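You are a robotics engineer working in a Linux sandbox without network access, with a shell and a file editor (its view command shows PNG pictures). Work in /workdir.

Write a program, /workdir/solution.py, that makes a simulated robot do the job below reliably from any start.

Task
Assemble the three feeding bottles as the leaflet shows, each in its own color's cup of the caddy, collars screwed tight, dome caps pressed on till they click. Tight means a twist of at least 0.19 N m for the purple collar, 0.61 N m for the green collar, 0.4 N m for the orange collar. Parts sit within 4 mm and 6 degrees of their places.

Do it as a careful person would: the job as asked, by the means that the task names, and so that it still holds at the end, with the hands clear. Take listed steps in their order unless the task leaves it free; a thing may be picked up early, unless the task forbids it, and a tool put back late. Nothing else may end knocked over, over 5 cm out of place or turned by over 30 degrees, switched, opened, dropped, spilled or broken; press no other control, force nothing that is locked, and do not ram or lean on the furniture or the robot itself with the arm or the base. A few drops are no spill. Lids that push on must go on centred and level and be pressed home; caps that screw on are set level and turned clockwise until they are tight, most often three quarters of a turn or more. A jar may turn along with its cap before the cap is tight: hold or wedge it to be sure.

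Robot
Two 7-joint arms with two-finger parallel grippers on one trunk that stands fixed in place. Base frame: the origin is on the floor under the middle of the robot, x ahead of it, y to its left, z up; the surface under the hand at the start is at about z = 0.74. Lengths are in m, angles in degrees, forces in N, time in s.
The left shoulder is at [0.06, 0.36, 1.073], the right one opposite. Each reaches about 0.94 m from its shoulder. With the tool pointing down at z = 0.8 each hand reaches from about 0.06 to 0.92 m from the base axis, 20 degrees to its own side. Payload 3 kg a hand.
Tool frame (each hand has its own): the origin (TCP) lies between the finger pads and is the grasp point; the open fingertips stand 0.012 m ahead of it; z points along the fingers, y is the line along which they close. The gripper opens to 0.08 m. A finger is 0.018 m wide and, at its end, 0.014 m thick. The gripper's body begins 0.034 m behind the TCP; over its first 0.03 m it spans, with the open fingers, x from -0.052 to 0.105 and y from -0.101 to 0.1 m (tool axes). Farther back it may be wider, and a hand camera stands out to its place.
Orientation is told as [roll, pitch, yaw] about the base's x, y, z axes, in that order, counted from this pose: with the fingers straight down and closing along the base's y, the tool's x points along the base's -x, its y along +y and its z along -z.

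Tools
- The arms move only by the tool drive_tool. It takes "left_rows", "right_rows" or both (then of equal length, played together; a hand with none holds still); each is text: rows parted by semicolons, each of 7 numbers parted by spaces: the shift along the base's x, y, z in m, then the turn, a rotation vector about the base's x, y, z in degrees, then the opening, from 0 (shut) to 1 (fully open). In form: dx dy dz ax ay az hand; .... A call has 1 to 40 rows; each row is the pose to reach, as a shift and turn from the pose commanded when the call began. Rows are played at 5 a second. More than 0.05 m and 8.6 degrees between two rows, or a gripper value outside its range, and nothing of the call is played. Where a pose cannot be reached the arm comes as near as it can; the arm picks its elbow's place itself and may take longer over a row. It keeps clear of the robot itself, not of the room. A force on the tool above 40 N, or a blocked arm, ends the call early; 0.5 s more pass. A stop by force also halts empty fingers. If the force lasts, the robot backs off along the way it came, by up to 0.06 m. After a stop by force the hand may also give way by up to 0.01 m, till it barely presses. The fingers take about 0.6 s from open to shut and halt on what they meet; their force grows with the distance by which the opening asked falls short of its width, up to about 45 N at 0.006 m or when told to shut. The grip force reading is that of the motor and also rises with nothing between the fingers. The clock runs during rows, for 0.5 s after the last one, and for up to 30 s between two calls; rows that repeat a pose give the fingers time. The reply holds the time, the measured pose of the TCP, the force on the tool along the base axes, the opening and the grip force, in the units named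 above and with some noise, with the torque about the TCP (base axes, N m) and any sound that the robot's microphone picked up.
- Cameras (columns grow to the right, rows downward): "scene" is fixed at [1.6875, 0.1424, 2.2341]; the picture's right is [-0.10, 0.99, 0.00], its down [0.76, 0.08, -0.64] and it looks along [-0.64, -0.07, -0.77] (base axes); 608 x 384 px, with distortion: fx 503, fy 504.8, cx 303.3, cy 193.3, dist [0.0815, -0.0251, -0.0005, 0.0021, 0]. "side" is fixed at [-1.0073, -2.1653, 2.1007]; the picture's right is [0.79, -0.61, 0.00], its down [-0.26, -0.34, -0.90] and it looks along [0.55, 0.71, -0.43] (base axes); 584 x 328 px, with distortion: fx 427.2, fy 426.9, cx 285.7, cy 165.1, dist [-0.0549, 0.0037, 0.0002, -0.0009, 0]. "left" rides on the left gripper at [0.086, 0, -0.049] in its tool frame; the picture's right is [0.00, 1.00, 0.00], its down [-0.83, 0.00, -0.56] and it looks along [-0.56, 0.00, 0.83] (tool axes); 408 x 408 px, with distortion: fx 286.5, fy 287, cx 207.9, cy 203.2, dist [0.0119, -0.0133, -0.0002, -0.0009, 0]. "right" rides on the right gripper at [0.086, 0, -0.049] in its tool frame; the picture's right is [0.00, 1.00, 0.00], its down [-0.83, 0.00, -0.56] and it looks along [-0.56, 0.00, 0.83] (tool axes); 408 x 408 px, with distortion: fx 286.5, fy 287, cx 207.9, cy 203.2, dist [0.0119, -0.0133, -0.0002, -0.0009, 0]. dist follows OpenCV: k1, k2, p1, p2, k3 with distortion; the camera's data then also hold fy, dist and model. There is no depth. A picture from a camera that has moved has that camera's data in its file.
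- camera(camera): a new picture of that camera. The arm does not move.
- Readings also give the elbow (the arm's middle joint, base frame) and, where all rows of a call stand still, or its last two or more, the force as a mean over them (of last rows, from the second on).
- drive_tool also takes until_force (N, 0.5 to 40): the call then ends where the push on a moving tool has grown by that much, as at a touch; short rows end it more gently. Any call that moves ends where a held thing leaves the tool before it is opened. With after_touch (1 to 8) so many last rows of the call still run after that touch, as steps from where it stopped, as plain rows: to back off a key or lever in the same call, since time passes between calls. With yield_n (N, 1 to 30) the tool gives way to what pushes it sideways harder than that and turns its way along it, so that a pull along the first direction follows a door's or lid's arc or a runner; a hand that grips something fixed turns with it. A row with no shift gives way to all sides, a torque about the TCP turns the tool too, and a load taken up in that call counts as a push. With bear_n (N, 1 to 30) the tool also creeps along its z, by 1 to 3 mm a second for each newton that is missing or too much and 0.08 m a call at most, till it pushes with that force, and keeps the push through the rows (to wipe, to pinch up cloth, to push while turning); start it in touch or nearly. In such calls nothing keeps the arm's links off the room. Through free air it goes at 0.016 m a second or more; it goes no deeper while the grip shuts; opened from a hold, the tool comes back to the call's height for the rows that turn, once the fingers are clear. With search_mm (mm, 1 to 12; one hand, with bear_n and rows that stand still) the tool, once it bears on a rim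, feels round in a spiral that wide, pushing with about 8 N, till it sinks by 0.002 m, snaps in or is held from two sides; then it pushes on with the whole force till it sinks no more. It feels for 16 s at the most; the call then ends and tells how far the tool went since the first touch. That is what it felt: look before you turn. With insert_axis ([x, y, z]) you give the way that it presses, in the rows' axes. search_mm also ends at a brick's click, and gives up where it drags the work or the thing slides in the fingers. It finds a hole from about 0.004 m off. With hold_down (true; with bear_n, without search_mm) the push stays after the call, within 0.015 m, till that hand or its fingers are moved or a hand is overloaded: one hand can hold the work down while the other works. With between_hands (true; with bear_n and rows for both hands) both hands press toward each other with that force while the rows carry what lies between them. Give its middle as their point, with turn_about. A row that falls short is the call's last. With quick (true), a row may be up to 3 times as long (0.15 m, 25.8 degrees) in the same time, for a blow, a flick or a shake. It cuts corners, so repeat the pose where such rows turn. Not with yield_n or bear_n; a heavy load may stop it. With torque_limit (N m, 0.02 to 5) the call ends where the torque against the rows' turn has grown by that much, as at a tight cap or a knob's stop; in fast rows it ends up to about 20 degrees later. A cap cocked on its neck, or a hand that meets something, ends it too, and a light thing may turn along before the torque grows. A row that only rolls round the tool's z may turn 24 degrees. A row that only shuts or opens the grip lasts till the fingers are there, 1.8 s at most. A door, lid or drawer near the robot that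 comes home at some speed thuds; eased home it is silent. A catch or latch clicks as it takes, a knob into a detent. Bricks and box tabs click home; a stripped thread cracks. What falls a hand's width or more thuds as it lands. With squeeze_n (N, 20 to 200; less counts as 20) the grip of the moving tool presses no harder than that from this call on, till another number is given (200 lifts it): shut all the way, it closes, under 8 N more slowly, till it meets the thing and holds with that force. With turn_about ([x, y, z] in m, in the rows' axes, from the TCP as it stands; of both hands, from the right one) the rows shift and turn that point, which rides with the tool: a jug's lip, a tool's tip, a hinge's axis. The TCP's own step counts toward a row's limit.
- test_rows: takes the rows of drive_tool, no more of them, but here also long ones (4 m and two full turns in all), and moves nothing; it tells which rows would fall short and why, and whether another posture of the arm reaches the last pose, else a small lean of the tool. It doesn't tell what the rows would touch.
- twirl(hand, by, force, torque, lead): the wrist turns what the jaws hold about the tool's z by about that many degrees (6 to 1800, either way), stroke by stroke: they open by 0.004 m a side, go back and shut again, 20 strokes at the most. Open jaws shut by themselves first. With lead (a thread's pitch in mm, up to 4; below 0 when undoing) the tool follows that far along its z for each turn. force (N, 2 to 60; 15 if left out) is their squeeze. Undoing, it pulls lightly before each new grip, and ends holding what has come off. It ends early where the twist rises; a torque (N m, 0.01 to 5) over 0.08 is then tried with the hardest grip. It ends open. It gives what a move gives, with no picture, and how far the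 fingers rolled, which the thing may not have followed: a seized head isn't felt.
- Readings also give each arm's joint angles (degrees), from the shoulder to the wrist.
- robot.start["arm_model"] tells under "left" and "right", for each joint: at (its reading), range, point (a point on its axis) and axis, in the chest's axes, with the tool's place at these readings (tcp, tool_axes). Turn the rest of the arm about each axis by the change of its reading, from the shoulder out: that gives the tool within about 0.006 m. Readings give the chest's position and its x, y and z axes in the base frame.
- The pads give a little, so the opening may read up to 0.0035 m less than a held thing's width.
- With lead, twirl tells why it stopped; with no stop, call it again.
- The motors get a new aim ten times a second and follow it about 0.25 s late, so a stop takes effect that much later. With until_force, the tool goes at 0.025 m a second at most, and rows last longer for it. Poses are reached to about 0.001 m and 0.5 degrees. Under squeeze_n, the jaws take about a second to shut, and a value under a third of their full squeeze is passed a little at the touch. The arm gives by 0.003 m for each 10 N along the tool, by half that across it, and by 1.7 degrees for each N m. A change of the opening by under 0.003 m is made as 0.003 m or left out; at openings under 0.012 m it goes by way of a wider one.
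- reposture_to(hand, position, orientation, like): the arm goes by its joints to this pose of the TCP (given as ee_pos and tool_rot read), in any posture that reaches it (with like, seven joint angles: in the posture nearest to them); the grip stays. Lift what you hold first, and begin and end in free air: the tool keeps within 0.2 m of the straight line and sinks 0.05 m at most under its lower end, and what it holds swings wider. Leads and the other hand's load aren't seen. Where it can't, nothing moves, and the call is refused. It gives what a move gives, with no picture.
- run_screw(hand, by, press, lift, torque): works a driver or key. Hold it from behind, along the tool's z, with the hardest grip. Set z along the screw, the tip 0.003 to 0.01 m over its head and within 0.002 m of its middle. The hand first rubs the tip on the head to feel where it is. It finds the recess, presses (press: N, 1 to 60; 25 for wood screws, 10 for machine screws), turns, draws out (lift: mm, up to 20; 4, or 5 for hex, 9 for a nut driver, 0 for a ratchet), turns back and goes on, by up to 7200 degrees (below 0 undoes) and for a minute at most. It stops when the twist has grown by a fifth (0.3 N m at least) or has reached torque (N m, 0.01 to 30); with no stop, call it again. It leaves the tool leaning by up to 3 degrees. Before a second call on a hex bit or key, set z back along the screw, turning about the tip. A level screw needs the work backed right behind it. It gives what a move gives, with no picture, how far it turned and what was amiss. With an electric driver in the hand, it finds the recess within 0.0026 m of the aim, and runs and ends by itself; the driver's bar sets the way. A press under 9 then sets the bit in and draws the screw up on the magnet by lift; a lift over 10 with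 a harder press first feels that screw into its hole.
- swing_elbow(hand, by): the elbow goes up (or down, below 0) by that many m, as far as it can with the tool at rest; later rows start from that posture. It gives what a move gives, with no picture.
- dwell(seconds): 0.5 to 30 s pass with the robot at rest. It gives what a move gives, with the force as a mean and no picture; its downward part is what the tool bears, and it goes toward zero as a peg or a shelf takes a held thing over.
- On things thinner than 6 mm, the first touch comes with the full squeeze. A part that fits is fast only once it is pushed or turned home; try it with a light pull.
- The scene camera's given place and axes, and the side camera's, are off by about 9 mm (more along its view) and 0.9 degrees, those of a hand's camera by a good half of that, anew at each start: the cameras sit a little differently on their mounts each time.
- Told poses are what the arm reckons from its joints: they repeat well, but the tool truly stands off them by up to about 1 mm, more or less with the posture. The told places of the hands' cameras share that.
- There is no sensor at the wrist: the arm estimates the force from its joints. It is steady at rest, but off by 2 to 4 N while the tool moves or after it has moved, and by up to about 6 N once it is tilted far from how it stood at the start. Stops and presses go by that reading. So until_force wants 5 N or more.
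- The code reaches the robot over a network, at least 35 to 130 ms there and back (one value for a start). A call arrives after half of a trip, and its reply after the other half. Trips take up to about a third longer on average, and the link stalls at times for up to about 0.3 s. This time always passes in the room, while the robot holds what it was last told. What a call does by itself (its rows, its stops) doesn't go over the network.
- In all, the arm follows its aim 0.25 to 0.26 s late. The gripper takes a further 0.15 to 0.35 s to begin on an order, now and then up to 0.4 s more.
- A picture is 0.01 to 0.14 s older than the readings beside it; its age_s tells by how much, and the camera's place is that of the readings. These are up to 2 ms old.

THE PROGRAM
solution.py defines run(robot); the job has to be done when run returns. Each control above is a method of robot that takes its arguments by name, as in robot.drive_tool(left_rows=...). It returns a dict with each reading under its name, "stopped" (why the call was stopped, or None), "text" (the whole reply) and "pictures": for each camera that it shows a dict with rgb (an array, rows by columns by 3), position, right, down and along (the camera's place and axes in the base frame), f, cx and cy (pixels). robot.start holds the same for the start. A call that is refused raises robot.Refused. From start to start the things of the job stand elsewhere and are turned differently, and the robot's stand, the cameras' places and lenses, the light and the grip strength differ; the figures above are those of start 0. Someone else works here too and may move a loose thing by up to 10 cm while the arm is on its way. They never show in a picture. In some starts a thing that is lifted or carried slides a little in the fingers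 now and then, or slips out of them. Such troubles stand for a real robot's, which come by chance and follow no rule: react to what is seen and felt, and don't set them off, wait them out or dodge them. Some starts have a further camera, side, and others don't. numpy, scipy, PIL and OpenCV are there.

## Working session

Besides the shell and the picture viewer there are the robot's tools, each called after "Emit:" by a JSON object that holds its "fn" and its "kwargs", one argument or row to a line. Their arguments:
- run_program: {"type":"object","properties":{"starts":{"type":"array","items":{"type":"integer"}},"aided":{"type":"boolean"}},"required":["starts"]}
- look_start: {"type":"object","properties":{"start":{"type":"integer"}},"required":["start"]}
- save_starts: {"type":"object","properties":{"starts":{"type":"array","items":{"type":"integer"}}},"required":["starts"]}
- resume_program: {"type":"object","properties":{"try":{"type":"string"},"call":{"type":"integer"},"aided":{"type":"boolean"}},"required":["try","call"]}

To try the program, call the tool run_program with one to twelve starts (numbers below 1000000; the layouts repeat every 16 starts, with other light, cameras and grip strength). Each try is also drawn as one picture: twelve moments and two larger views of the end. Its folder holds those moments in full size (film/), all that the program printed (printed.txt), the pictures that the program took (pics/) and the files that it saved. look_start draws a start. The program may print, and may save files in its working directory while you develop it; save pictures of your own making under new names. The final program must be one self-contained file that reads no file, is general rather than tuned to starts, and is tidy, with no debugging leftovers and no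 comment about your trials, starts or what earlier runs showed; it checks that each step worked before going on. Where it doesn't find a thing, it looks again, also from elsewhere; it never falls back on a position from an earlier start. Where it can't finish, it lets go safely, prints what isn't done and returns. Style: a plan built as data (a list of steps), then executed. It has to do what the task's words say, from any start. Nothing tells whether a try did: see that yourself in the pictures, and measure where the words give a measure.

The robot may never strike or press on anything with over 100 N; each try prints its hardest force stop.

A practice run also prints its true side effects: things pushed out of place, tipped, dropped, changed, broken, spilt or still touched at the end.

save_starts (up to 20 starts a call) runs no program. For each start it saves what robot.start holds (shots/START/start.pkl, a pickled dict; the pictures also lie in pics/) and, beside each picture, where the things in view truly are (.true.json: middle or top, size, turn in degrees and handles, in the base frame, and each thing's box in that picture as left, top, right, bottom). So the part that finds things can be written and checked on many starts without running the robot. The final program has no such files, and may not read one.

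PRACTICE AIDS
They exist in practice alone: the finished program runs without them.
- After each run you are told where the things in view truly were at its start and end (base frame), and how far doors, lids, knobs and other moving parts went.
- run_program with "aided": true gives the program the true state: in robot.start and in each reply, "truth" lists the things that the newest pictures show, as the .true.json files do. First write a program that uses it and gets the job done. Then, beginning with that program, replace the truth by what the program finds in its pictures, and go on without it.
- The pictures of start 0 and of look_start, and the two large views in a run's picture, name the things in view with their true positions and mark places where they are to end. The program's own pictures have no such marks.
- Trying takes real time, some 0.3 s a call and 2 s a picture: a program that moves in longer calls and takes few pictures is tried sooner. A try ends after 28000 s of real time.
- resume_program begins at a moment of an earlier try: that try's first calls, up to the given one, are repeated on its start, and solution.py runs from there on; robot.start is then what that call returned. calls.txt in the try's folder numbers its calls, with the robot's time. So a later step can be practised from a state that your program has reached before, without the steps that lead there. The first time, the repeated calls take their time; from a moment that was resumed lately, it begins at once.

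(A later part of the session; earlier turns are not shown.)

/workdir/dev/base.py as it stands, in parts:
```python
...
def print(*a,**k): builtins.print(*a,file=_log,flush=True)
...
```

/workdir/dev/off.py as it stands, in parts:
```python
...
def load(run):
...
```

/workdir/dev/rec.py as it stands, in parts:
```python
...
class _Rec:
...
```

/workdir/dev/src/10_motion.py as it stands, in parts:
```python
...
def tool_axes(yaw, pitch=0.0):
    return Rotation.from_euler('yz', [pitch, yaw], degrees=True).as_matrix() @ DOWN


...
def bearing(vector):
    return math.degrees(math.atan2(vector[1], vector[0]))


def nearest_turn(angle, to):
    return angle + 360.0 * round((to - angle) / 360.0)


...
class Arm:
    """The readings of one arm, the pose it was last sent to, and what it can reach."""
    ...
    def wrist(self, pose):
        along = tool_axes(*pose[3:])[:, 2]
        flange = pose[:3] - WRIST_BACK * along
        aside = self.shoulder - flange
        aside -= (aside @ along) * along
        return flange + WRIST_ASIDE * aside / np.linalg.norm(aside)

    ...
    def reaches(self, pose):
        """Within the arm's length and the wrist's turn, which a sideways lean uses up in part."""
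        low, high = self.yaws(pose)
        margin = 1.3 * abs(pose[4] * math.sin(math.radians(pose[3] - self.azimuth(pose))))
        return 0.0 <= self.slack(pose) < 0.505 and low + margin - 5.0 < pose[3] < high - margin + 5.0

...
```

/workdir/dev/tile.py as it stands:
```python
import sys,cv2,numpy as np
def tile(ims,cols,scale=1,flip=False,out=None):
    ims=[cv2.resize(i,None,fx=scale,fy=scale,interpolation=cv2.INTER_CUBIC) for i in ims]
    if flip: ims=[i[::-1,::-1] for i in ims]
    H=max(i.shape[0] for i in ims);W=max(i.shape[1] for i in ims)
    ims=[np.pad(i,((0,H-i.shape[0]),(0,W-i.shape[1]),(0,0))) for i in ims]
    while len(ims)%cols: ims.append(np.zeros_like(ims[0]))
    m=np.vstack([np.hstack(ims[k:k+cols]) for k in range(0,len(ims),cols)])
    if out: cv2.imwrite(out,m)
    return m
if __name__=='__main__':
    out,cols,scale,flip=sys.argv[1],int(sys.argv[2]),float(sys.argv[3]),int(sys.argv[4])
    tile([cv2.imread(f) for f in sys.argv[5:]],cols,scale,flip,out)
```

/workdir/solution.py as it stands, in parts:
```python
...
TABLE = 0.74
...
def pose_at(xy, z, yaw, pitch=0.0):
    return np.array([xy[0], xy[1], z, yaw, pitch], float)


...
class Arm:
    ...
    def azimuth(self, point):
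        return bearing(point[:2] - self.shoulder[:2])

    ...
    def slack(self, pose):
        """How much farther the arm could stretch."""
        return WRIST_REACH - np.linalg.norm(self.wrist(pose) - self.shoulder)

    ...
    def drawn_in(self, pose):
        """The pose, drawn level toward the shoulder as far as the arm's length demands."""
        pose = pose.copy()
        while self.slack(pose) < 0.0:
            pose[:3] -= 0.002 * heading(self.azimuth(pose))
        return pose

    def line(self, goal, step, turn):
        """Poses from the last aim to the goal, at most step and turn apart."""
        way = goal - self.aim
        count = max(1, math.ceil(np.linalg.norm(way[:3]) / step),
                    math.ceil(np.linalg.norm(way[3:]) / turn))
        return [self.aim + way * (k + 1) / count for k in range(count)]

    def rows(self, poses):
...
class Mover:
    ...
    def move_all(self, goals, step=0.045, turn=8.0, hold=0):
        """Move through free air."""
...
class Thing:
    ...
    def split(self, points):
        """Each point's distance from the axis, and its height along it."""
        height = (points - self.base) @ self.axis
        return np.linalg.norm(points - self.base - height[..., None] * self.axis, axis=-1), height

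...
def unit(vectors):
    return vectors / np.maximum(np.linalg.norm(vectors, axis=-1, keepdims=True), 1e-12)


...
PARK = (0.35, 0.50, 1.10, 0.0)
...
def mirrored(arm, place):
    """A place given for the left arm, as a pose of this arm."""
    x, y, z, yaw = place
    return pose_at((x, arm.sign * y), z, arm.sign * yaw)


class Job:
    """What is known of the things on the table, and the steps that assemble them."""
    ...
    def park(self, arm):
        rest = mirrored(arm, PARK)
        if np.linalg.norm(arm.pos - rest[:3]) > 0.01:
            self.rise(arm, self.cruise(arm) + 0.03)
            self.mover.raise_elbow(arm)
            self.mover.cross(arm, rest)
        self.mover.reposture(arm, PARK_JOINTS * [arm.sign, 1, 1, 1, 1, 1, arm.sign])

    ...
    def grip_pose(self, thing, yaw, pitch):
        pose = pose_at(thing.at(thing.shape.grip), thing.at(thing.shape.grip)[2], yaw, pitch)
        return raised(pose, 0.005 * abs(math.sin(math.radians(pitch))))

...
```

```bash
cd /workdir/dev; cat d3.py plan.py off.py L.sh S.sh sh.py ed.py; ls; ls ../shots | head -30; ls ../runs | tail -12
```

```text
from off import *
r=[r for r in RUNS if r.endswith('start14') or r.endswith('start158')][0]; print(r)
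arms,V=load(r); truecal(arms,V)
print([t for t in V[0].truth if t['name']=='leaflet' or t['name']=='green collar'] or [t for v in V for t in v.truth if t['name']=='leaflet'][:1])
T=truths(V[0].truth); cups=[t for t in T if t.kind=='cup']; parts=[t for t in T if t.kind!='cup']
class R: Refused=Exception; start=pickle.load(open('/workdir/shots/14/start.pkl','rb'))
j=Job(R); j.cups=cups; j.loose=parts; j.ground=Ground(V[:6],cups,parts)
print(np.c_[j.ground.ys,j.ground.foot][98:116].T)
t=[x for x in parts if str(x)=='green collar'][0]; a=j.arms[0]
for p in (-30,-26,-22,30,38,46,52):
    print(p,[(y,int(a.slack(j.grip_pose(t,y,p))*1000),int(j.clearance(a,j.grip_pose(t,y,p),0.07,[t],[])*1000)) for y in (range(-70,11,10) if p<0 else range(-200,-119,10))])
tile([v.raw[...,::-1] for v in V[:6] if v.arm.side=='left'],3,1.3,True,'../v/a.png')
# planning only, with true places
from off import *
import json
class R:
    Refused=Exception
    def __init__(s,n): s.start=pickle.load(open(f'/workdir/shots/{n}/start.pkl','rb'))
class G(Ground):
    def __init__(s,leaf):
        s.xs,s.ys=(np.arange(lo,hi,CELL) for lo,hi in AREA.T)
        s.cells=np.stack(np.meshgrid(s.xs,s.ys,[TABLE],indexing='ij'),-1)[:,:,0]
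        c=np.array(leaf['centre']); al=heading(leaf['yaw']); n=np.cross(UP,al); n*=np.sign(n[0])
        f=c-n*0.0965; s.foot=np.where(np.abs(s.ys-f[1])<0.22,f[0]+(s.ys-f[1])*al[0]/al[1],1.05)
        s.top=(s.cells[...,0]>0.3)&(np.abs(s.cells[...,1])<0.55)&(s.cells[...,0]<s.foot[None])
LEAF={}
for r in RUNS:
    for sh in pickle.load(open(r+'/shots.pkl','rb')):
        for t in sh['truth'] or []:
            if t['name']=='leaflet': LEAF[int(r.split('start')[1])%16]=t
print({k:(v['centre'],v['yaw']) for k,v in LEAF.items()})
for n in eval(sys.argv[1]):
    T={}
    for f in glob.glob(f'/workdir/shots/{n}/pics/*.true.json'):
        d=json.load(open(f)); d=d if isinstance(d,list) else d['things']
        for t in d: T[(t['name'],tuple(t.get('centre',t.get('middle'))))]=dict(t,centre=t.get('centre',t.get('middle')),tilt=0)
    T=list(T.values()); j=Job(R(n)); th=truths(T); j.cups=[t for t in th if t.kind=='cup']; j.loose=[t for t in th if t.kind!='cup']
    j.ground=G(([t for t in T if t['name']=='leaflet']+[LEAF.get(n,dict(centre=[1.0,0,0.87],yaw=-90))])[0]); out=[]; t0=time.time()
    def take(arm,thing,pose,sq=0):
        out.append(f'{arm.side[0].upper()}:{thing}'+(f'@{pose[4]:.0f}' if pose[4] else '')+(f'(room {j.clearance(arm,pose,j.opening(thing,pose),[thing])*1000:.0f})' if j.clearance(arm,pose,j.opening(thing,pose),[thing])<0.008 else ''))
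        arm.pos=pose[:3]; arm.axes=tool_axes(*pose[3:]); arm.pose=pose; j.hold(arm,[thing])
    def set_down(arm,takers):
        thing=arm.load[0][0]; pose=j.free_spot(arm,takers); arm.pos=pose[:3]; arm.axes=tool_axes(*pose[3:]); j.carry(arm); arm.load=[]; thing.axis=UP; thing.pinch=None
        out.append(f'->{thing.base[:2]}')
    j.take=take; j.set_down=set_down
    print(n,len(j.loose),[''.join(a.side[0] for a in j.serving(c.base)) for c in j.cups])
    if not all(j.serving(c.base) for c in j.cups): continue
    try:
        for kind in PARTS:
            for col in COLOURS:
                if kind=='bottle':
                    k=len(out); j.make_room()
                    if len(out)>k: out.insert(k,'ROOM')
                k=len(out); arm,th=j.fetch(kind,col); arm.load=[]; th.pinch=None
                if len(out)==k+1 and 'room' not in out[-1]: out.pop()
                j.loose.remove(th); th.base=np.array([*j.cup(col).base[:2],TABLE+th.shape.seat]); j.stacks[col][kind]=th
    except Setback as e: out.append(f'!! {e}')
    print('    ',' '.join(out),f'{time.time()-t0:.0f}s')
import glob,pickle,types,sys,time
src=''.join(open(f).read() for f in sorted(glob.glob('/workdir/dev/src/*.py')))
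exec(compile(src,'src','exec'))
from tile import tile
np.set_printoptions(precision=2,suppress=True,linewidth=200)
RUNS=sorted(glob.glob('/workdir/runs/01[56]_*'))
PITCH=[0.085]
class FakeArm:
    def __init__(s,side): s.side=side; s.mount=np.zeros(6); s.sign=1 if side=='left' else -1; s.load=None
def load(run):
    arms={h:FakeArm(h) for h in('left','right')}; out=[]
    for s in pickle.load(open(run+'/shots.pkl','rb')):
        if s['cam'] not in arms: continue
        a=arms[s['cam']]; p=s['pic']; h=a.side
        if h+'_ee_pos' in s['read']:
            a.pos=np.array(s['read'][h+'_ee_pos']); a.axes=Rotation.from_euler('xyz',s['read'][h+'_tool_rot'],degrees=True).as_matrix()@DOWN; a.width=s['read'][h+'_gripper_width']
        else: continue
        v=View(p,a); v.tag=s['tag']; v.truth=s['truth']; v.raw=p['rgb']; v.tool=(a.pos,a.axes,a.width); v.n=s.get('n'); out.append(v)
    return arms,out
def truths(T):
    out=[]
    for t in T or []:
        n=t['name']; c=np.array(t['centre'],float)
        if n=='leaflet': continue
        if 'caddy' in n:
            for k,col in zip((-1,0,1),COLOURS): out.append(Thing('cup',col,np.array([*c[:2],TABLE+0.009])+k*PITCH[0]*heading(t['yaw'])))
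            continue
        kind='bottle' if 'feeding' in n else 'nipple' if 'nipple' in n else 'collar' if 'collar' in n else 'dome'
        if t['tilt']>10: continue
        z=c[2]-KINDS[kind].height/2
        if abs(z-TABLE)<0.002: z=TABLE
        out.append(Thing(kind,'orange' if kind=='nipple' else n.split()[0],np.array([*c[:2],z])))
    return out
def draw(v,things,scale=2,others=None):
    im=cv2.resize(v.raw[...,::-1].copy(),None,fx=scale,fy=scale,interpolation=cv2.INTER_CUBIC)
    for t in things:
        _,px,n=v.edges(t,[o for o in (others if others is not None else things) if o is not t])
        for p in px: cv2.circle(im,tuple(np.round(((p+0.5)*scale-0.5)*16).astype(int)),12,(0,255,255) if t.colour!='orange' else (255,255,0),-1,cv2.LINE_AA,4)
    cs,_=cv2.findContours(cv2.resize(v.fingers,None,fx=scale,fy=scale),0,1); cv2.drawContours(im,cs,-1,(0,0,255),1)
    return im
def truecal(arms,views):
    """calibrate the mounts against the true places"""
    for it in range(3):
        for a in arms.values():
            obs=[]
            for v in views:
                if v.arm is not a: continue
                T=truths(v.truth)
                for t in T:
                    if t.base[2]>0.752: continue
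                    c=t.copy()
                    if len(v.edges(t,[o for o in T if o is not t])[0])<40: continue
                    if fit([c],[v],sliding(0.012 if it==0 else 0.004),[o for o in T if o is not t])>0.6: obs.append((v,t.middle,unit(v.axes@(c.middle-v.eye))))
            def res(m):
                r=[]
                for v,p,d in obs:
                    e,A=v.mounted(m); q=A@(p-e); r.append((q-d*(q@d))*1000)
                return np.hstack(r)
            if len(obs)>5: a.mount=least_squares(res,a.mount,loss='soft_l1',f_scale=0.7,x_scale=0.01).x; a.rms=np.sqrt(np.mean(res(a.mount)**2)*1.5)
        for v in views: v.remount()
if __name__=='__main__':
    M={}
    for r in RUNS:
        t0=time.time(); arms,V=load(r); truecal(arms,V); M[r]={h:a.mount for h,a in arms.items()}
        print(r[-8:],[(np.r_[a.mount[:3]*1000,np.degrees(a.mount[3:])],round(a.rms,2)) for a in arms.values()],round(time.time()-t0))
    pickle.dump(M,open('mounts.pkl','wb'))
    tile([draw(v,truths(v.truth)) for v in V[6:12]],3,1,True,'../v/a.png')
#!/bin/sh
# brief log of a run: L.sh RUN [tail lines]
grep -E "^(==|  --|!!|\*\*)" /workdir/runs/$1*/log.txt | cut -c1-170 | tail -${2:-40}
#!/bin/sh
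# context of the n-th setback: S.sh RUN n lines
f=$(ls /workdir/runs/$1*/log.txt); n=$(grep -n '^!!' $f | sed -n "$2p" | cut -d: -f1); head -$n $f | tail -${3:-14} | sed -E 's/ q=\[[^]]*\]//' | cut -c1-${4:-170}
import pickle,sys,cv2
from tile import tile
def shots(run): return pickle.load(open(f'/workdir/runs/{run}/shots.pkl','rb'))
if __name__=='__main__':
    S=shots(sys.argv[1]); idx=eval(sys.argv[2]); 
    tile([S[i]['pic']['rgb'][...,::-1] for i in idx],int(sys.argv[3]),float(sys.argv[4]) if len(sys.argv)>4 else 1,True,'/workdir/v/a.png')
class F:
    def __init__(f,p): f.p='/workdir/dev/'+p; f.s=open(f.p).read()
    def rep(f,a,b):
        assert f.s.count(a)==1,(f.s.count(a),a); f.s=f.s.replace(a,b)
    def between(f,a,b,new):
        assert f.s.count(a)==1,(f.s.count(a),a)
        i=f.s.index(a); j=f.s.index(b,i); f.s=f.s[:i]+new+f.s[j:]
    def save(f): open(f.p,'w').write(f.s)
L.sh
S.sh
base.py
col.py
d1.py
d2.py
d3.py
e1.py
e10.py
e11.py
e12.py
e13.py
e2.py
e3.py
e4.py
e5.py
e6.py
e7.py
e8.py
e9.py
ed.py
hook.py
lay.py
mk.sh
mont.py
mounts.pkl
mounts2.pkl
off.py
plan.py
rec.py
sh.py
shape.py
shape2.py
src
src_029
t1.py
t2.py
t3.py
tile.py
0
1
10
11
12
13
14
15
2
3
4
5
6
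7
8
9
028_start4
029_start2
029_start3
029_start5
029_start6
029_start7
029_start8
030_start1
030_start12
030_start6
030_start7
030_start9
```

Emit:
{"fn": "look_start", "kwargs": {
  "start": 14
}}

```text
clock: 0.0
left_ee_pos: [0.3259, 0.685, 1.0178]
left_tool_rot: [-0.1, 0.0, 0.0]
left_contact_force: [0.0, 0.0, 0.0]
left_ft_torque: [0.0, 0.0, 0.0]
left_gripper_width: 0.0799
left_gripper_force: 0.1
left_joint angles: [-51.3, -18.2, 0.5, 146.6, 0.3, 51.6, -50.9]
left_elbow: [0.0481, 0.3439, 1.399]
right_ee_pos: [0.5231, -0.1342, 1.0619]
right_tool_rot: [0.1, -0.1, 0.1]
right_contact_force: [0.0, 0.0, 0.0]
right_ft_torque: [0.0, 0.0, 0.0]
right_gripper_width: 0.0799
right_gripper_force: 0.2
right_joint angles: [20.8, -5.0, 5.1, 125.8, 0.5, 59.0, 25.5]
right_elbow: [0.1079, -0.3341, 1.3949]
chest position: [-0.0001, -0.0001, 1.073]
chest axes: [[1.0, -0.0002, 0.0], [0.0002, 1.0, 0.0], [0.0, 0.0, 1.0]]
head pan, tilt: [1.5, 47.1]
pictures: runs/031_start14/pics/000_scene.png, runs/031_start14/pics/000_right.png, runs/031_start14/pics/000_left.png, runs/031_start14/pics/000_side.png
```

View /workdir/runs/031_start14/pics/000_scene.png

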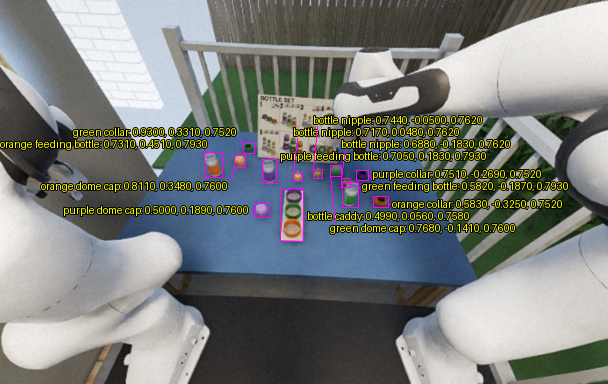

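```bash
cd /workdir/dev; python d3.py
```

```text
/workdir/runs/016_start158
[{'name': 'green collar', 'centre': [0.93, 0.331, 0.752], 'size': [0.054, 0.054, 0.024], 'yaw': -47.0, 'tilt': 0, 'foot_top_z': [0.74, 0.764]}]
[[0.18 0.19 0.2  0.21 0.22 0.23 0.24 0.25 0.26 0.27 0.28 0.29 0.3  0.31 0.32 0.33 0.34 0.35]
 [0.87 0.87 0.87 0.87 0.87 0.87 0.87 0.87 0.87 1.1  1.1  1.1  1.1  1.1  1.1  1.1  1.1  1.1 ]]
-30 [(-70, -51, 6), (-60, -37, 6), (-50, -25, 6), (-40, -15, 6), (-30, -8, -1), (-20, -3, -12), (-10, -1, -25), (0, 0, -37), (10, -2, -53)]
-26 [(-70, -53, 14), (-60, -41, 14), (-50, -30, 14), (-40, -21, 14), (-30, -15, -4), (-20, -10, -16), (-10, -8, -28), (0, -7, -40), (10, -8, -56)]
-22 [(-70, -55, 15), (-60, -45, 15), (-50, -36, 15), (-40, -28, 11), (-30, -22, -7), (-20, -18, -19), (-10, -16, -31), (0, -15, -44), (10, -16, -60)]
30 [(-200, -3, -12), (-190, -1, -25), (-180, 0, -37), (-170, -2, -53), (-160, -5, -68), (-150, -11, -82), (-140, -19, -94), (-130, -29, -98), (-120, -42, -105)]
38 [(-200, 6, -6), (-190, 8, -18), (-180, 8, -31), (-170, 7, -46), (-160, 4, -62), (-150, -1, -76), (-140, -10, -89), (-130, -22, -96), (-120, -37, -105)]
46 [(-200, 11, -1), (-190, 12, -12), (-180, 12, -24), (-170, 12, -40), (-160, 10, -56), (-150, 5, -71), (-140, -3, -84), (-130, -17, -95), (-120, -34, -106)]
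52 [(-200, 13, 5), (-190, 12, -8), (-180, 12, -20), (-170, 12, -36), (-160, 12, -52), (-150, 8, -67), (-140, 0, -81), (-130, -14, -93), (-120, -33, -108)]
```

```bash
cd /workdir/dev; cat > e14.py <<'E'

def run(robot):
    rob=_Rec(robot); j=Job(rob); a=j.arms[0]
    j.mover.move_all({arm: mirrored(arm, PARK) for arm in j.arms})
    for arm in j.arms: j.park(arm)
    t=Thing('collar','green',np.array([0.93,0.331,TABLE])); out=[]
    def test(pose):
        above=a.drawn_in(pose_at(pose,0.90,*pose[3:]))
        path=a.line(above,0.1,20.)
        path+=[above+(pose-above)*k/4 for k in range(1,5)]
        r=robot.test_rows(left_rows=a.rows(path)); return len(path),r['text']
    for p in (-34,-28,-22,22,30,38,46,54,62):
        for y in (range(-60,1,15) if p<0 else [*range(-225,-179,15),120,135,150]):
            pose=j.grip_pose(t,y,p); n,txt=test(pose); print(p,y,int(a.slack(pose)*1000),n,txt.replace('\n',' | ')[:400],file=rob.f,flush=True)
    rng=np.random.default_rng(0)
    for k in range(400):
        pose=pose_at((rng.uniform(0.35,0.88),rng.uniform(-0.2,0.55)),0.77,0,rng.choice([-30,-20,20,30,40,50,60]))
        pose[3]=a.azimuth(pose)+rng.uniform(-215,140)
        if a.slack(pose)<-0.02: continue
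        n,txt=test(pose); out.append((pose,n,txt))
    _pk.dump(out,open('tests.pkl','wb'))
E
cat src/*.py rec.py e14.py > ../solution.py
```

```text
(no output)
```

Emit:
{"fn": "run_program", "kwargs": {
  "starts": [14]
}}

```text
start 14: the program ran to its end; ended at 56 s after 386 calls; force stops 0; side effects: none; picture: runs/032_start14/film.png
truly, at the start (base frame, m): bottle caddy middle [0.499, 0.056, 0.758], turned -179.0 degrees; purple feeding bottle middle [0.705, 0.183, 0.793], turned 95.0 degrees; bottle nipple middle [0.688, -0.183, 0.762], turned 31.0 degrees; green feeding bottle middle [0.582, -0.187, 0.793], turned -69.0 degrees; bottle nipple middle [0.717, 0.048, 0.762], turned -30.0 degrees; orange feeding bottle middle [0.731, 0.451, 0.793], turned -113.0 degrees; bottle nipple middle [0.744, -0.05, 0.762], turned 60.0 degrees; purple collar middle [0.751, -0.269, 0.752], turned 86.0 degrees; purple dome cap middle [0.5, 0.189, 0.76], turned 48.0 degrees; green collar middle [0.93, 0.331, 0.752], turned -47.0 degrees; green dome cap middle [0.768, -0.141, 0.76], turned 114.0 degrees; orange collar middle [0.583, -0.325, 0.752], turned -11.0 degrees; orange dome cap middle [0.811, 0.348, 0.76], turned 8.0 degrees
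truly, at the end (base frame, m): bottle caddy middle [0.499, 0.056, 0.758], turned -179.0 degrees; purple feeding bottle middle [0.705, 0.183, 0.793], turned 95.0 degrees; bottle nipple middle [0.688, -0.183, 0.762], turned 31.0 degrees; green feeding bottle middle [0.582, -0.187, 0.793], turned -69.0 degrees; bottle nipple middle [0.717, 0.048, 0.762], turned -30.0 degrees; orange feeding bottle middle [0.731, 0.451, 0.793], turned -113.0 degrees; bottle nipple middle [0.744, -0.05, 0.762], turned 60.0 degrees; purple collar middle [0.751, -0.269, 0.752], turned 86.0 degrees; purple dome cap middle [0.5, 0.189, 0.76], turned 48.0 degrees; green collar middle [0.93, 0.331, 0.752], turned -47.0 degrees; green dome cap middle [0.768, -0.141, 0.76], turned 114.0 degrees; orange collar middle [0.583, -0.325, 0.752], turned -11.0 degrees; orange dome cap middle [0.811, 0.348, 0.76], turned 8.0 degrees
```

```bash
cd /workdir; grep -v '^#' runs/032_start14/log.txt | cut -c1-330 | sed -n '1,8p;16,24p;50,57p'
```

```text
-34 -60 -34 11 left hand would fall short: row 9, 10, 11 (row 9: the arm is stretched; short by 0.012 m and 0.0 degrees; no clear posture reaches the last pose from here)
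-34 -45 -15 11 left hand would fall short: row 11 (row 11: the arm is stretched; short by 0.032 m and 0.0 degrees; no clear posture reaches the last pose from here)
-34 -30 -3 11 every row is in reach
-34 -15 3 11 every row is in reach
-34 0 4 11 every row is in reach
-28 -60 -39 11 left hand would fall short: row 9, 10, 11 (row 9: the arm is stretched; short by 0.024 m and 0.0 degrees; no clear posture reaches the last pose from here)
-28 -45 -22 11 left hand would fall short: row 10, 11 (row 10: the arm is stretched; short by 0.023 m and 0.0 degrees; no clear posture reaches the last pose from here)
-28 -30 -11 11 left hand would fall short: row 11 (row 11: the arm is stretched; short by 0.012 m and 0.0 degrees; no clear posture reaches the last pose from here)
22 -225 -32 16 left hand would fall short: row 10, 11, 14, 15, 16 (row 10: joint 7 at its end (1 is at the shoulder); short by 0.003 m and 17.0 degrees; no clear posture reaches the last pose from here)
22 -210 -22 15 left hand would fall short: row 10, 11, 12, 13, 14, 15 (row 10: joint 7 at its end (1 is at the shoulder); short by 0.003 m and 20.0 degrees; no clear posture reaches the last pose from here)
22 -195 -17 14 left hand would fall short: row 10, 13, 14 (row 10: the arm is stretched; short by 0.047 m and 244.0 degrees; no clear posture reaches the last pose from here)
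22 -180 -15 14 left hand would fall short: row 14 (row 14: the arm is stretched; short by 0.035 m and 0.0 degrees; no clear posture reaches the last pose from here)
22 120 -45 11 left hand would fall short: row 9, 10, 11 (row 9: the arm is stretched; short by 0.036 m and 0.0 degrees; no clear posture reaches the last pose from here)
22 135 -32 11 left hand would fall short: row 9, 10, 11 (row 9: joint 7 at its end (1 is at the shoulder); short by 0.022 m and 0.0 degrees; no clear posture reaches the last pose from here)
22 150 -22 12 left hand would fall short: row 8, 9, 10, 11, 12 (row 8: joint 7 at its end (1 is at the shoulder); short by 0.025 m and 6.0 degrees; no clear posture reaches the last pose from here)
30 -225 -20 16 left hand would fall short: row 10, 11, 15, 16 (row 10: joint 7 at its end (1 is at the shoulder); short by 0.002 m and 14.0 degrees; no clear posture reaches the last pose from here)
30 -210 -8 15 left hand would fall short: row 10, 11, 12, 13, 14, 15 (row 10: joint 7 at its end (1 is at the shoulder); short by 0.002 m and 15.0 degrees; no clear posture reaches the last pose from here)
54 150 11 12 every row is in reach
62 -225 0 16 every row is in reach
62 -210 12 15 left hand would fall short: row 10 (row 10: the arm is stretched; short by 0.033 m and 194.0 degrees; another posture of the arm reaches the last pose)
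62 -195 10 15 left hand would fall short: row 11 (row 11: the arm is stretched; short by 0.041 m and 233.0 degrees; another posture of the arm reaches the last pose)
62 -180 4 14 every row is in reach
62 120 -26 11 left hand would fall short: row 10, 11 (row 10: the arm is stretched; short by 0.035 m and 0.0 degrees; no clear posture reaches the last pose from here)
62 135 0 12 every row is in reach
62 150 12 13 every row is in reach
```

```bash
cd /workdir; grep -v '^#' runs/032_start14/log.txt | sed -E 's/left hand would fall short: //; s/\(1 is at the shoulder\)//; s/; no clear posture.*/ NONE/; s/; another posture.*/ OTHER/' | cut -c1-130 | sed -n '25,49p'
cd dev; cat > ik.py <<'E'
from off import *
T=pickle.load(open('/workdir/runs/032_start14/tests.pkl','rb'))
a=Arm('left',pickle.load(open('/workdir/shots/14/start.pkl','rb')))
import re,collections
C=collections.Counter()
for pose,n,txt in T:
    ok='every row' in txt; m=a.reaches(pose); C[(m,ok)]+=1
    if m and not ok: print(np.round([*pose[:2],pose[3]-a.azimuth(pose),pose[4]],2),int(a.slack(pose)*1000),n,re.sub(r'left hand would fall short: |\(1 is at the shoulder\)|posture.*','',txt)[:140])
print(C)
E
python ik.py
```

```text
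30 -195 -2 14 row 10 (row 10: the arm is stretched; short by 0.047 m and 238.0 degrees OTHER
30 -180 0 14 every row is in reach
30 120 -37 11 row 9, 10, 11 (row 9: the arm is stretched; short by 0.023 m and 0.0 degrees NONE
30 135 -20 11 row 10, 11 (row 10: joint 7 at its end ; short by 0.023 m and 0.0 degrees NONE
30 150 -8 12 row 8, 9, 10, 11, 12 (row 8: joint 7 at its end ; short by 0.012 m and 3.0 degrees NONE
38 -225 -11 16 row 10, 11, 16 (row 10: joint 7 at its end ; short by 0.001 m and 8.0 degrees NONE
38 -210 1 15 row 10, 11 (row 10: joint 7 at its end ; short by 0.001 m and 7.0 degrees OTHER
38 -195 7 14 row 10 (row 10: the arm is stretched; short by 0.045 m and 236.0 degrees OTHER
38 -180 8 14 every row is in reach
38 120 -31 11 row 9, 10, 11 (row 9: the arm is stretched; short by 0.012 m and 0.0 degrees NONE
38 135 -11 12 row 12 (row 12: joint 7 at its end ; short by 0.012 m and 0.0 degrees NONE
38 150 1 12 every row is in reach
46 -225 -5 16 every row is in reach
46 -210 7 15 row 10 (row 10: the arm is stretched; short by 0.033 m and 179.0 degrees OTHER
46 -195 12 15 row 11 (row 11: the arm is stretched; short by 0.04 m and 236.0 degrees OTHER
46 -180 12 14 every row is in reach
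46 120 -27 11 row 9, 10, 11 (row 9: the arm is stretched; short by 0.009 m and 0.0 degrees NONE
46 135 -5 12 every row is in reach
46 150 7 12 every row is in reach
54 -225 -1 16 every row is in reach
54 -210 11 15 row 10 (row 10: the arm is stretched; short by 0.034 m and 189.0 degrees OTHER
54 -195 12 15 row 11 (row 11: the arm is stretched; short by 0.04 m and 234.0 degrees OTHER
54 -180 11 14 every row is in reach
54 120 -25 11 row 10, 11 (row 10: the arm is stretched; short by 0.034 m and 0.0 degrees NONE
54 135 -1 12 every row is in reach
[   0.38    0.05 -161.65  -20.  ] 275 15 row 10, 11, 12, 13, 14, 15 (row 10: joint 2, 7 at its end ; short by 0.007 m and 37.0 degrees; another 
[   0.56   -0.05 -182.78  -20.  ] 68 16 row 10, 11, 12, 13, 14, 15, 16 (row 10: joint 2, 7 at its end ; short by 0.008 m and 45.0 degrees; another 
[   0.85    0.07 -177.55   40.  ] 41 15 row 11, 12, 13, 14, 15 (row 11: the arm is stretched; short by 0.041 m and 222.0 degrees; another 
[   0.67    0.29 -191.83   30.  ] 245 15 row 10, 11 (row 10: joint 7 at its end ; short by 0.001 m and 8.0 degrees; another 
[   0.39   -0.19 -147.16  -20.  ] 92 15 row 10, 11, 12, 13, 14, 15 (row 10: joint 2, 7 at its end ; short by 0.013 m and 65.0 degrees; another 
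[   0.56   -0.05 -181.35   20.  ] 200 16 row 10, 11, 12, 13, 14, 15, 16 (row 10: joint 7 at its end ; short by 0.006 m and 42.0 degrees; another 
[   0.63   -0.03 -154.62  -20.  ] 35 14 row 10, 11, 12, 13, 14 (row 10: joint 7 at its end ; short by 0.011 m and 56.0 degrees; another 
[   0.7     0.12 -166.45  -20.  ] 34 14 row 10, 11, 12, 13, 14 (row 10: joint 7 at its end ; short by 0.007 m and 45.0 degrees; another 
[   0.6    -0.03 -173.43   30.  ] 198 15 row 10, 11, 12, 13, 14, 15 (row 10: joint 7 at its end ; short by 0.005 m and 32.0 degrees; another 
[   0.51    0.1  -189.65   20.  ] 323 16 row 10, 11, 12 (row 10: joint 7 at its end ; short by 0.003 m and 30.0 degrees; another 
[   0.6    -0.09 -183.96  -20.  ] 16 16 row 10, 11, 12, 13, 14, 15, 16 (row 10: joint 2, 7 at its end ; short by 0.008 m and 49.0 degrees; another 
[   0.68    0.   -153.29   30.  ] 146 14 row 10, 11, 12, 13, 14 (row 10: joint 7 at its end ; short by 0.007 m and 39.0 degrees; another 
[  0.35   0.16   0.84 -30.  ] 472 8 row 3, 4, 5, 6, 7, 8 (row 3: the arm would meet the robot's body; short by 0.071 m and 8.0 degrees; another 
[   0.39    0.38 -171.19   30.  ] 486 13 row 9, 10, 11, 12, 13 (row 9: joint 4, 7 at its end ; short by 0.017 m and 14.0 degrees; another 
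[   0.61   -0.12 -180.92   50.  ] 147 16 row 10, 11 (row 10: joint 7 at its end ; short by 0.004 m and 25.0 degrees; another 
[   0.38   -0.03 -185.42  -20.  ] 212 16 row 10, 11, 12, 13, 14, 15, 16 (row 10: joint 2, 7 at its end ; short by 0.006 m and 33.0 degrees; another 
[   0.43   -0.11 -130.45  -20.  ] 147 14 row 10, 11, 12, 13, 14 (row 10: joint 2, 7 at its end ; short by 0.013 m and 67.0 degrees; another 
[  0.37   0.41  21.64 -30.  ] 500 7 row 3, 4, 5, 6, 7 (row 3: joint 2, 4 at its end ; short by 0.074 m and 14.0 degrees; another 
[   0.57    0.38 -187.04   60.  ] 327 14 row 12, 13, 14 (row 12: joint 5 at its end ; short by 0.019 m and 0.0 degrees; no clear 
Counter({(np.True_, True): 202, (np.False_, True): 91, (np.True_, False): 19, (np.False_, False): 15})
```

```bash
cd /workdir/dev; cat > e14.py <<'E'

def run(robot):
    rob=_Rec(robot); j=Job(rob); a=j.arms[0]
    j.mover.move_all({arm: mirrored(arm, PARK) for arm in j.arms})
    for arm in j.arms: j.park(arm)
    out=[]
    def test(pose):
        above=a.drawn_in(pose_at(pose,0.90,*pose[3:]))
        path=[a.drawn_in(p) for p in a.line(above,0.06,12.)]
        path+=[above+(pose-above)*k/4 for k in range(1,5)]
        R=np.array([[float(x) for x in r.split()] for r in a.rows(path).split(';')])
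        for k in range(1,len(R)):
            v=R[k,3:6]; w=v-360*unit(v)
            if np.linalg.norm(w-R[k-1,3:6])<np.linalg.norm(v-R[k-1,3:6]): R[k,3:6]=w
        r=robot.test_rows(left_rows=';'.join(' '.join(f'{x:.4f}' for x in row) for row in R)); return len(path),r['text']
    rng=np.random.default_rng(1)
    while len(out)<900:
        pose=pose_at((rng.uniform(0.35,0.95),rng.uniform(-0.25,0.55)),0.77,0,rng.choice([-30,-20,20,30,40,50,60]))
        pose[3]=a.azimuth(pose)+(rng.uniform(-230,160) if rng.random()<0.4 else rng.uniform(90,170) if rng.random()<0.5 else rng.uniform(-230,-150))
        if a.slack(pose)<-0.006: continue
        n,txt=test(pose); out.append((pose,n,txt))
    _pk.dump(out,open('tests.pkl','wb'))
E
cat src/*.py rec.py e14.py > ../solution.py
```

```text
(no output)
```

Emit:
{"fn": "run_program", "kwargs": {
  "starts": [14]
}}

```text
start 14: the program ran to its end; ended at 124 s after 902 calls; force stops 0; side effects: none; picture: runs/033_start14/film.png
truly, at the start (base frame, m): bottle caddy middle [0.499, 0.056, 0.758], turned -179.0 degrees; purple feeding bottle middle [0.705, 0.183, 0.793], turned 95.0 degrees; bottle nipple middle [0.688, -0.183, 0.762], turned 31.0 degrees; green feeding bottle middle [0.582, -0.187, 0.793], turned -69.0 degrees; bottle nipple middle [0.717, 0.048, 0.762], turned -30.0 degrees; orange feeding bottle middle [0.731, 0.451, 0.793], turned -113.0 degrees; bottle nipple middle [0.744, -0.05, 0.762], turned 60.0 degrees; purple collar middle [0.751, -0.269, 0.752], turned 86.0 degrees; purple dome cap middle [0.5, 0.189, 0.76], turned 48.0 degrees; green collar middle [0.93, 0.331, 0.752], turned -47.0 degrees; green dome cap middle [0.768, -0.141, 0.76], turned 114.0 degrees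; orange collar middle [0.583, -0.325, 0.752], turned -11.0 degrees; orange dome cap middle [0.811, 0.348, 0.76], turned 8.0 degrees
truly, at the end (base frame, m): bottle caddy middle [0.499, 0.056, 0.758], turned -179.0 degrees; purple feeding bottle middle [0.705, 0.183, 0.793], turned 95.0 degrees; bottle nipple middle [0.688, -0.183, 0.762], turned 31.0 degrees; green feeding bottle middle [0.582, -0.187, 0.793], turned -69.0 degrees; bottle nipple middle [0.717, 0.048, 0.762], turned -30.0 degrees; orange feeding bottle middle [0.731, 0.451, 0.793], turned -113.0 degrees; bottle nipple middle [0.744, -0.05, 0.762], turned 60.0 degrees; purple collar middle [0.751, -0.269, 0.752], turned 86.0 degrees; purple dome cap middle [0.5, 0.189, 0.76], turned 48.0 degrees; green collar middle [0.93, 0.331, 0.752], turned -47.0 degrees; green dome cap middle [0.768, -0.141, 0.76], turned 114.0 degrees; orange collar middle [0.583, -0.325, 0.752], turned -11.0 degrees; orange dome cap middle [0.811, 0.348, 0.76], turned 8.0 degrees
```

```bash
cd /workdir/dev; cat > ik.py <<'E'
from off import *
T=pickle.load(open('/workdir/runs/033_start14/tests.pkl','rb'))
a=Arm('left',pickle.load(open('/workdir/shots/14/start.pkl','rb')))
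import re,collections
import matplotlib; matplotlib.use('Agg'); import matplotlib.pyplot as plt
def twist(pose):
    aside=(a.wrist(pose)-pose[:3])@tool_axes(*pose[3:])
    return nearest_turn(-bearing(-aside*[-1,1,1]) if 0 else bearing(aside),pose[3]-a.azimuth(pose))
print(twist(pose_at((0.6,0.36),0.8,40,0)))
fig,ax=plt.subplots(2,4,figsize=(18,9)); ax=ax.ravel()
for k,p in enumerate([-30,-20,20,30,40,50,60]):
    for pose,n,txt in T:
        if pose[4]!=p: continue
        ok='every row' in txt; why=re.search(r'\(row \d+: ([^;]*)',txt)
        ax[k].plot(twist(pose),a.slack(pose),'g.' if ok else 'rx' if '7' in why.group(1) else 'bx' if '5' in why.group(1) or '6' in why.group(1) else 'kx')
    ax[k].set_title(str(p)); ax[k].grid()
plt.tight_layout(); plt.savefig('../v/a.png',dpi=80)
E
python ik.py
```

```text
Traceback (most recent call last):
  File "/workdir/dev/ik.py", line 5, in <module>
    import matplotlib; matplotlib.use('Agg'); import matplotlib.pyplot as plt
    ^^^^^^^^^^^^^^^^^
ModuleNotFoundError: No module named 'matplotlib'
```

```bash
cd /workdir/dev; cat > ik.py <<'E'
from off import *
T=pickle.load(open('/workdir/runs/033_start14/tests.pkl','rb'))
a=Arm('left',pickle.load(open('/workdir/shots/14/start.pkl','rb')))
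import re,collections
def twist(pose):
    aside=(a.wrist(pose)-pose[:3])@tool_axes(*pose[3:])
    return nearest_turn(bearing(aside),pose[3]-a.azimuth(pose))
print(twist(pose_at((0.6,0.36),0.8,40,0)))
ims=[]
for k,p in enumerate([-30,-20,20,30,40,50,60]):
    im=np.full((280,520,3),255,np.uint8); X=lambda t:int(t+290); Y=lambda s:int(265-s*500)
    for t in (-209,-180,-90,0,90,119,180): cv2.line(im,(X(t),0),(X(t),280),(200,200,200))
    for s in (0,.1,.2,.3,.4): cv2.line(im,(0,Y(s)),(520,Y(s)),(200,200,200))
    for pose,n,txt in T:
        if pose[4]!=p: continue
        ok='every row' in txt; why=re.search(r'\(row \d+: ([^;]*)',txt)
        cv2.circle(im,(X(twist(pose)),Y(a.slack(pose))),3,(0,170,0) if ok else (0,0,255) if '7' in why.group(1) else (255,0,0) if '5' in why.group(1) or '6' in why.group(1) else (0,0,0),-1)
    cv2.putText(im,str(p),(250,20),0,0.6,(0,0,0)); cv2.rectangle(im,(0,0),(519,279),(0,0,0)); ims.append(im)
ims.append(ims[0]*0); ims.append(ims[0]*0)
cv2.imwrite('../v/a.png',np.vstack([np.hstack(ims[i:i+3]) for i in (0,3,6)]))
E
python ik.py
```

```text
39.989391635093796
```

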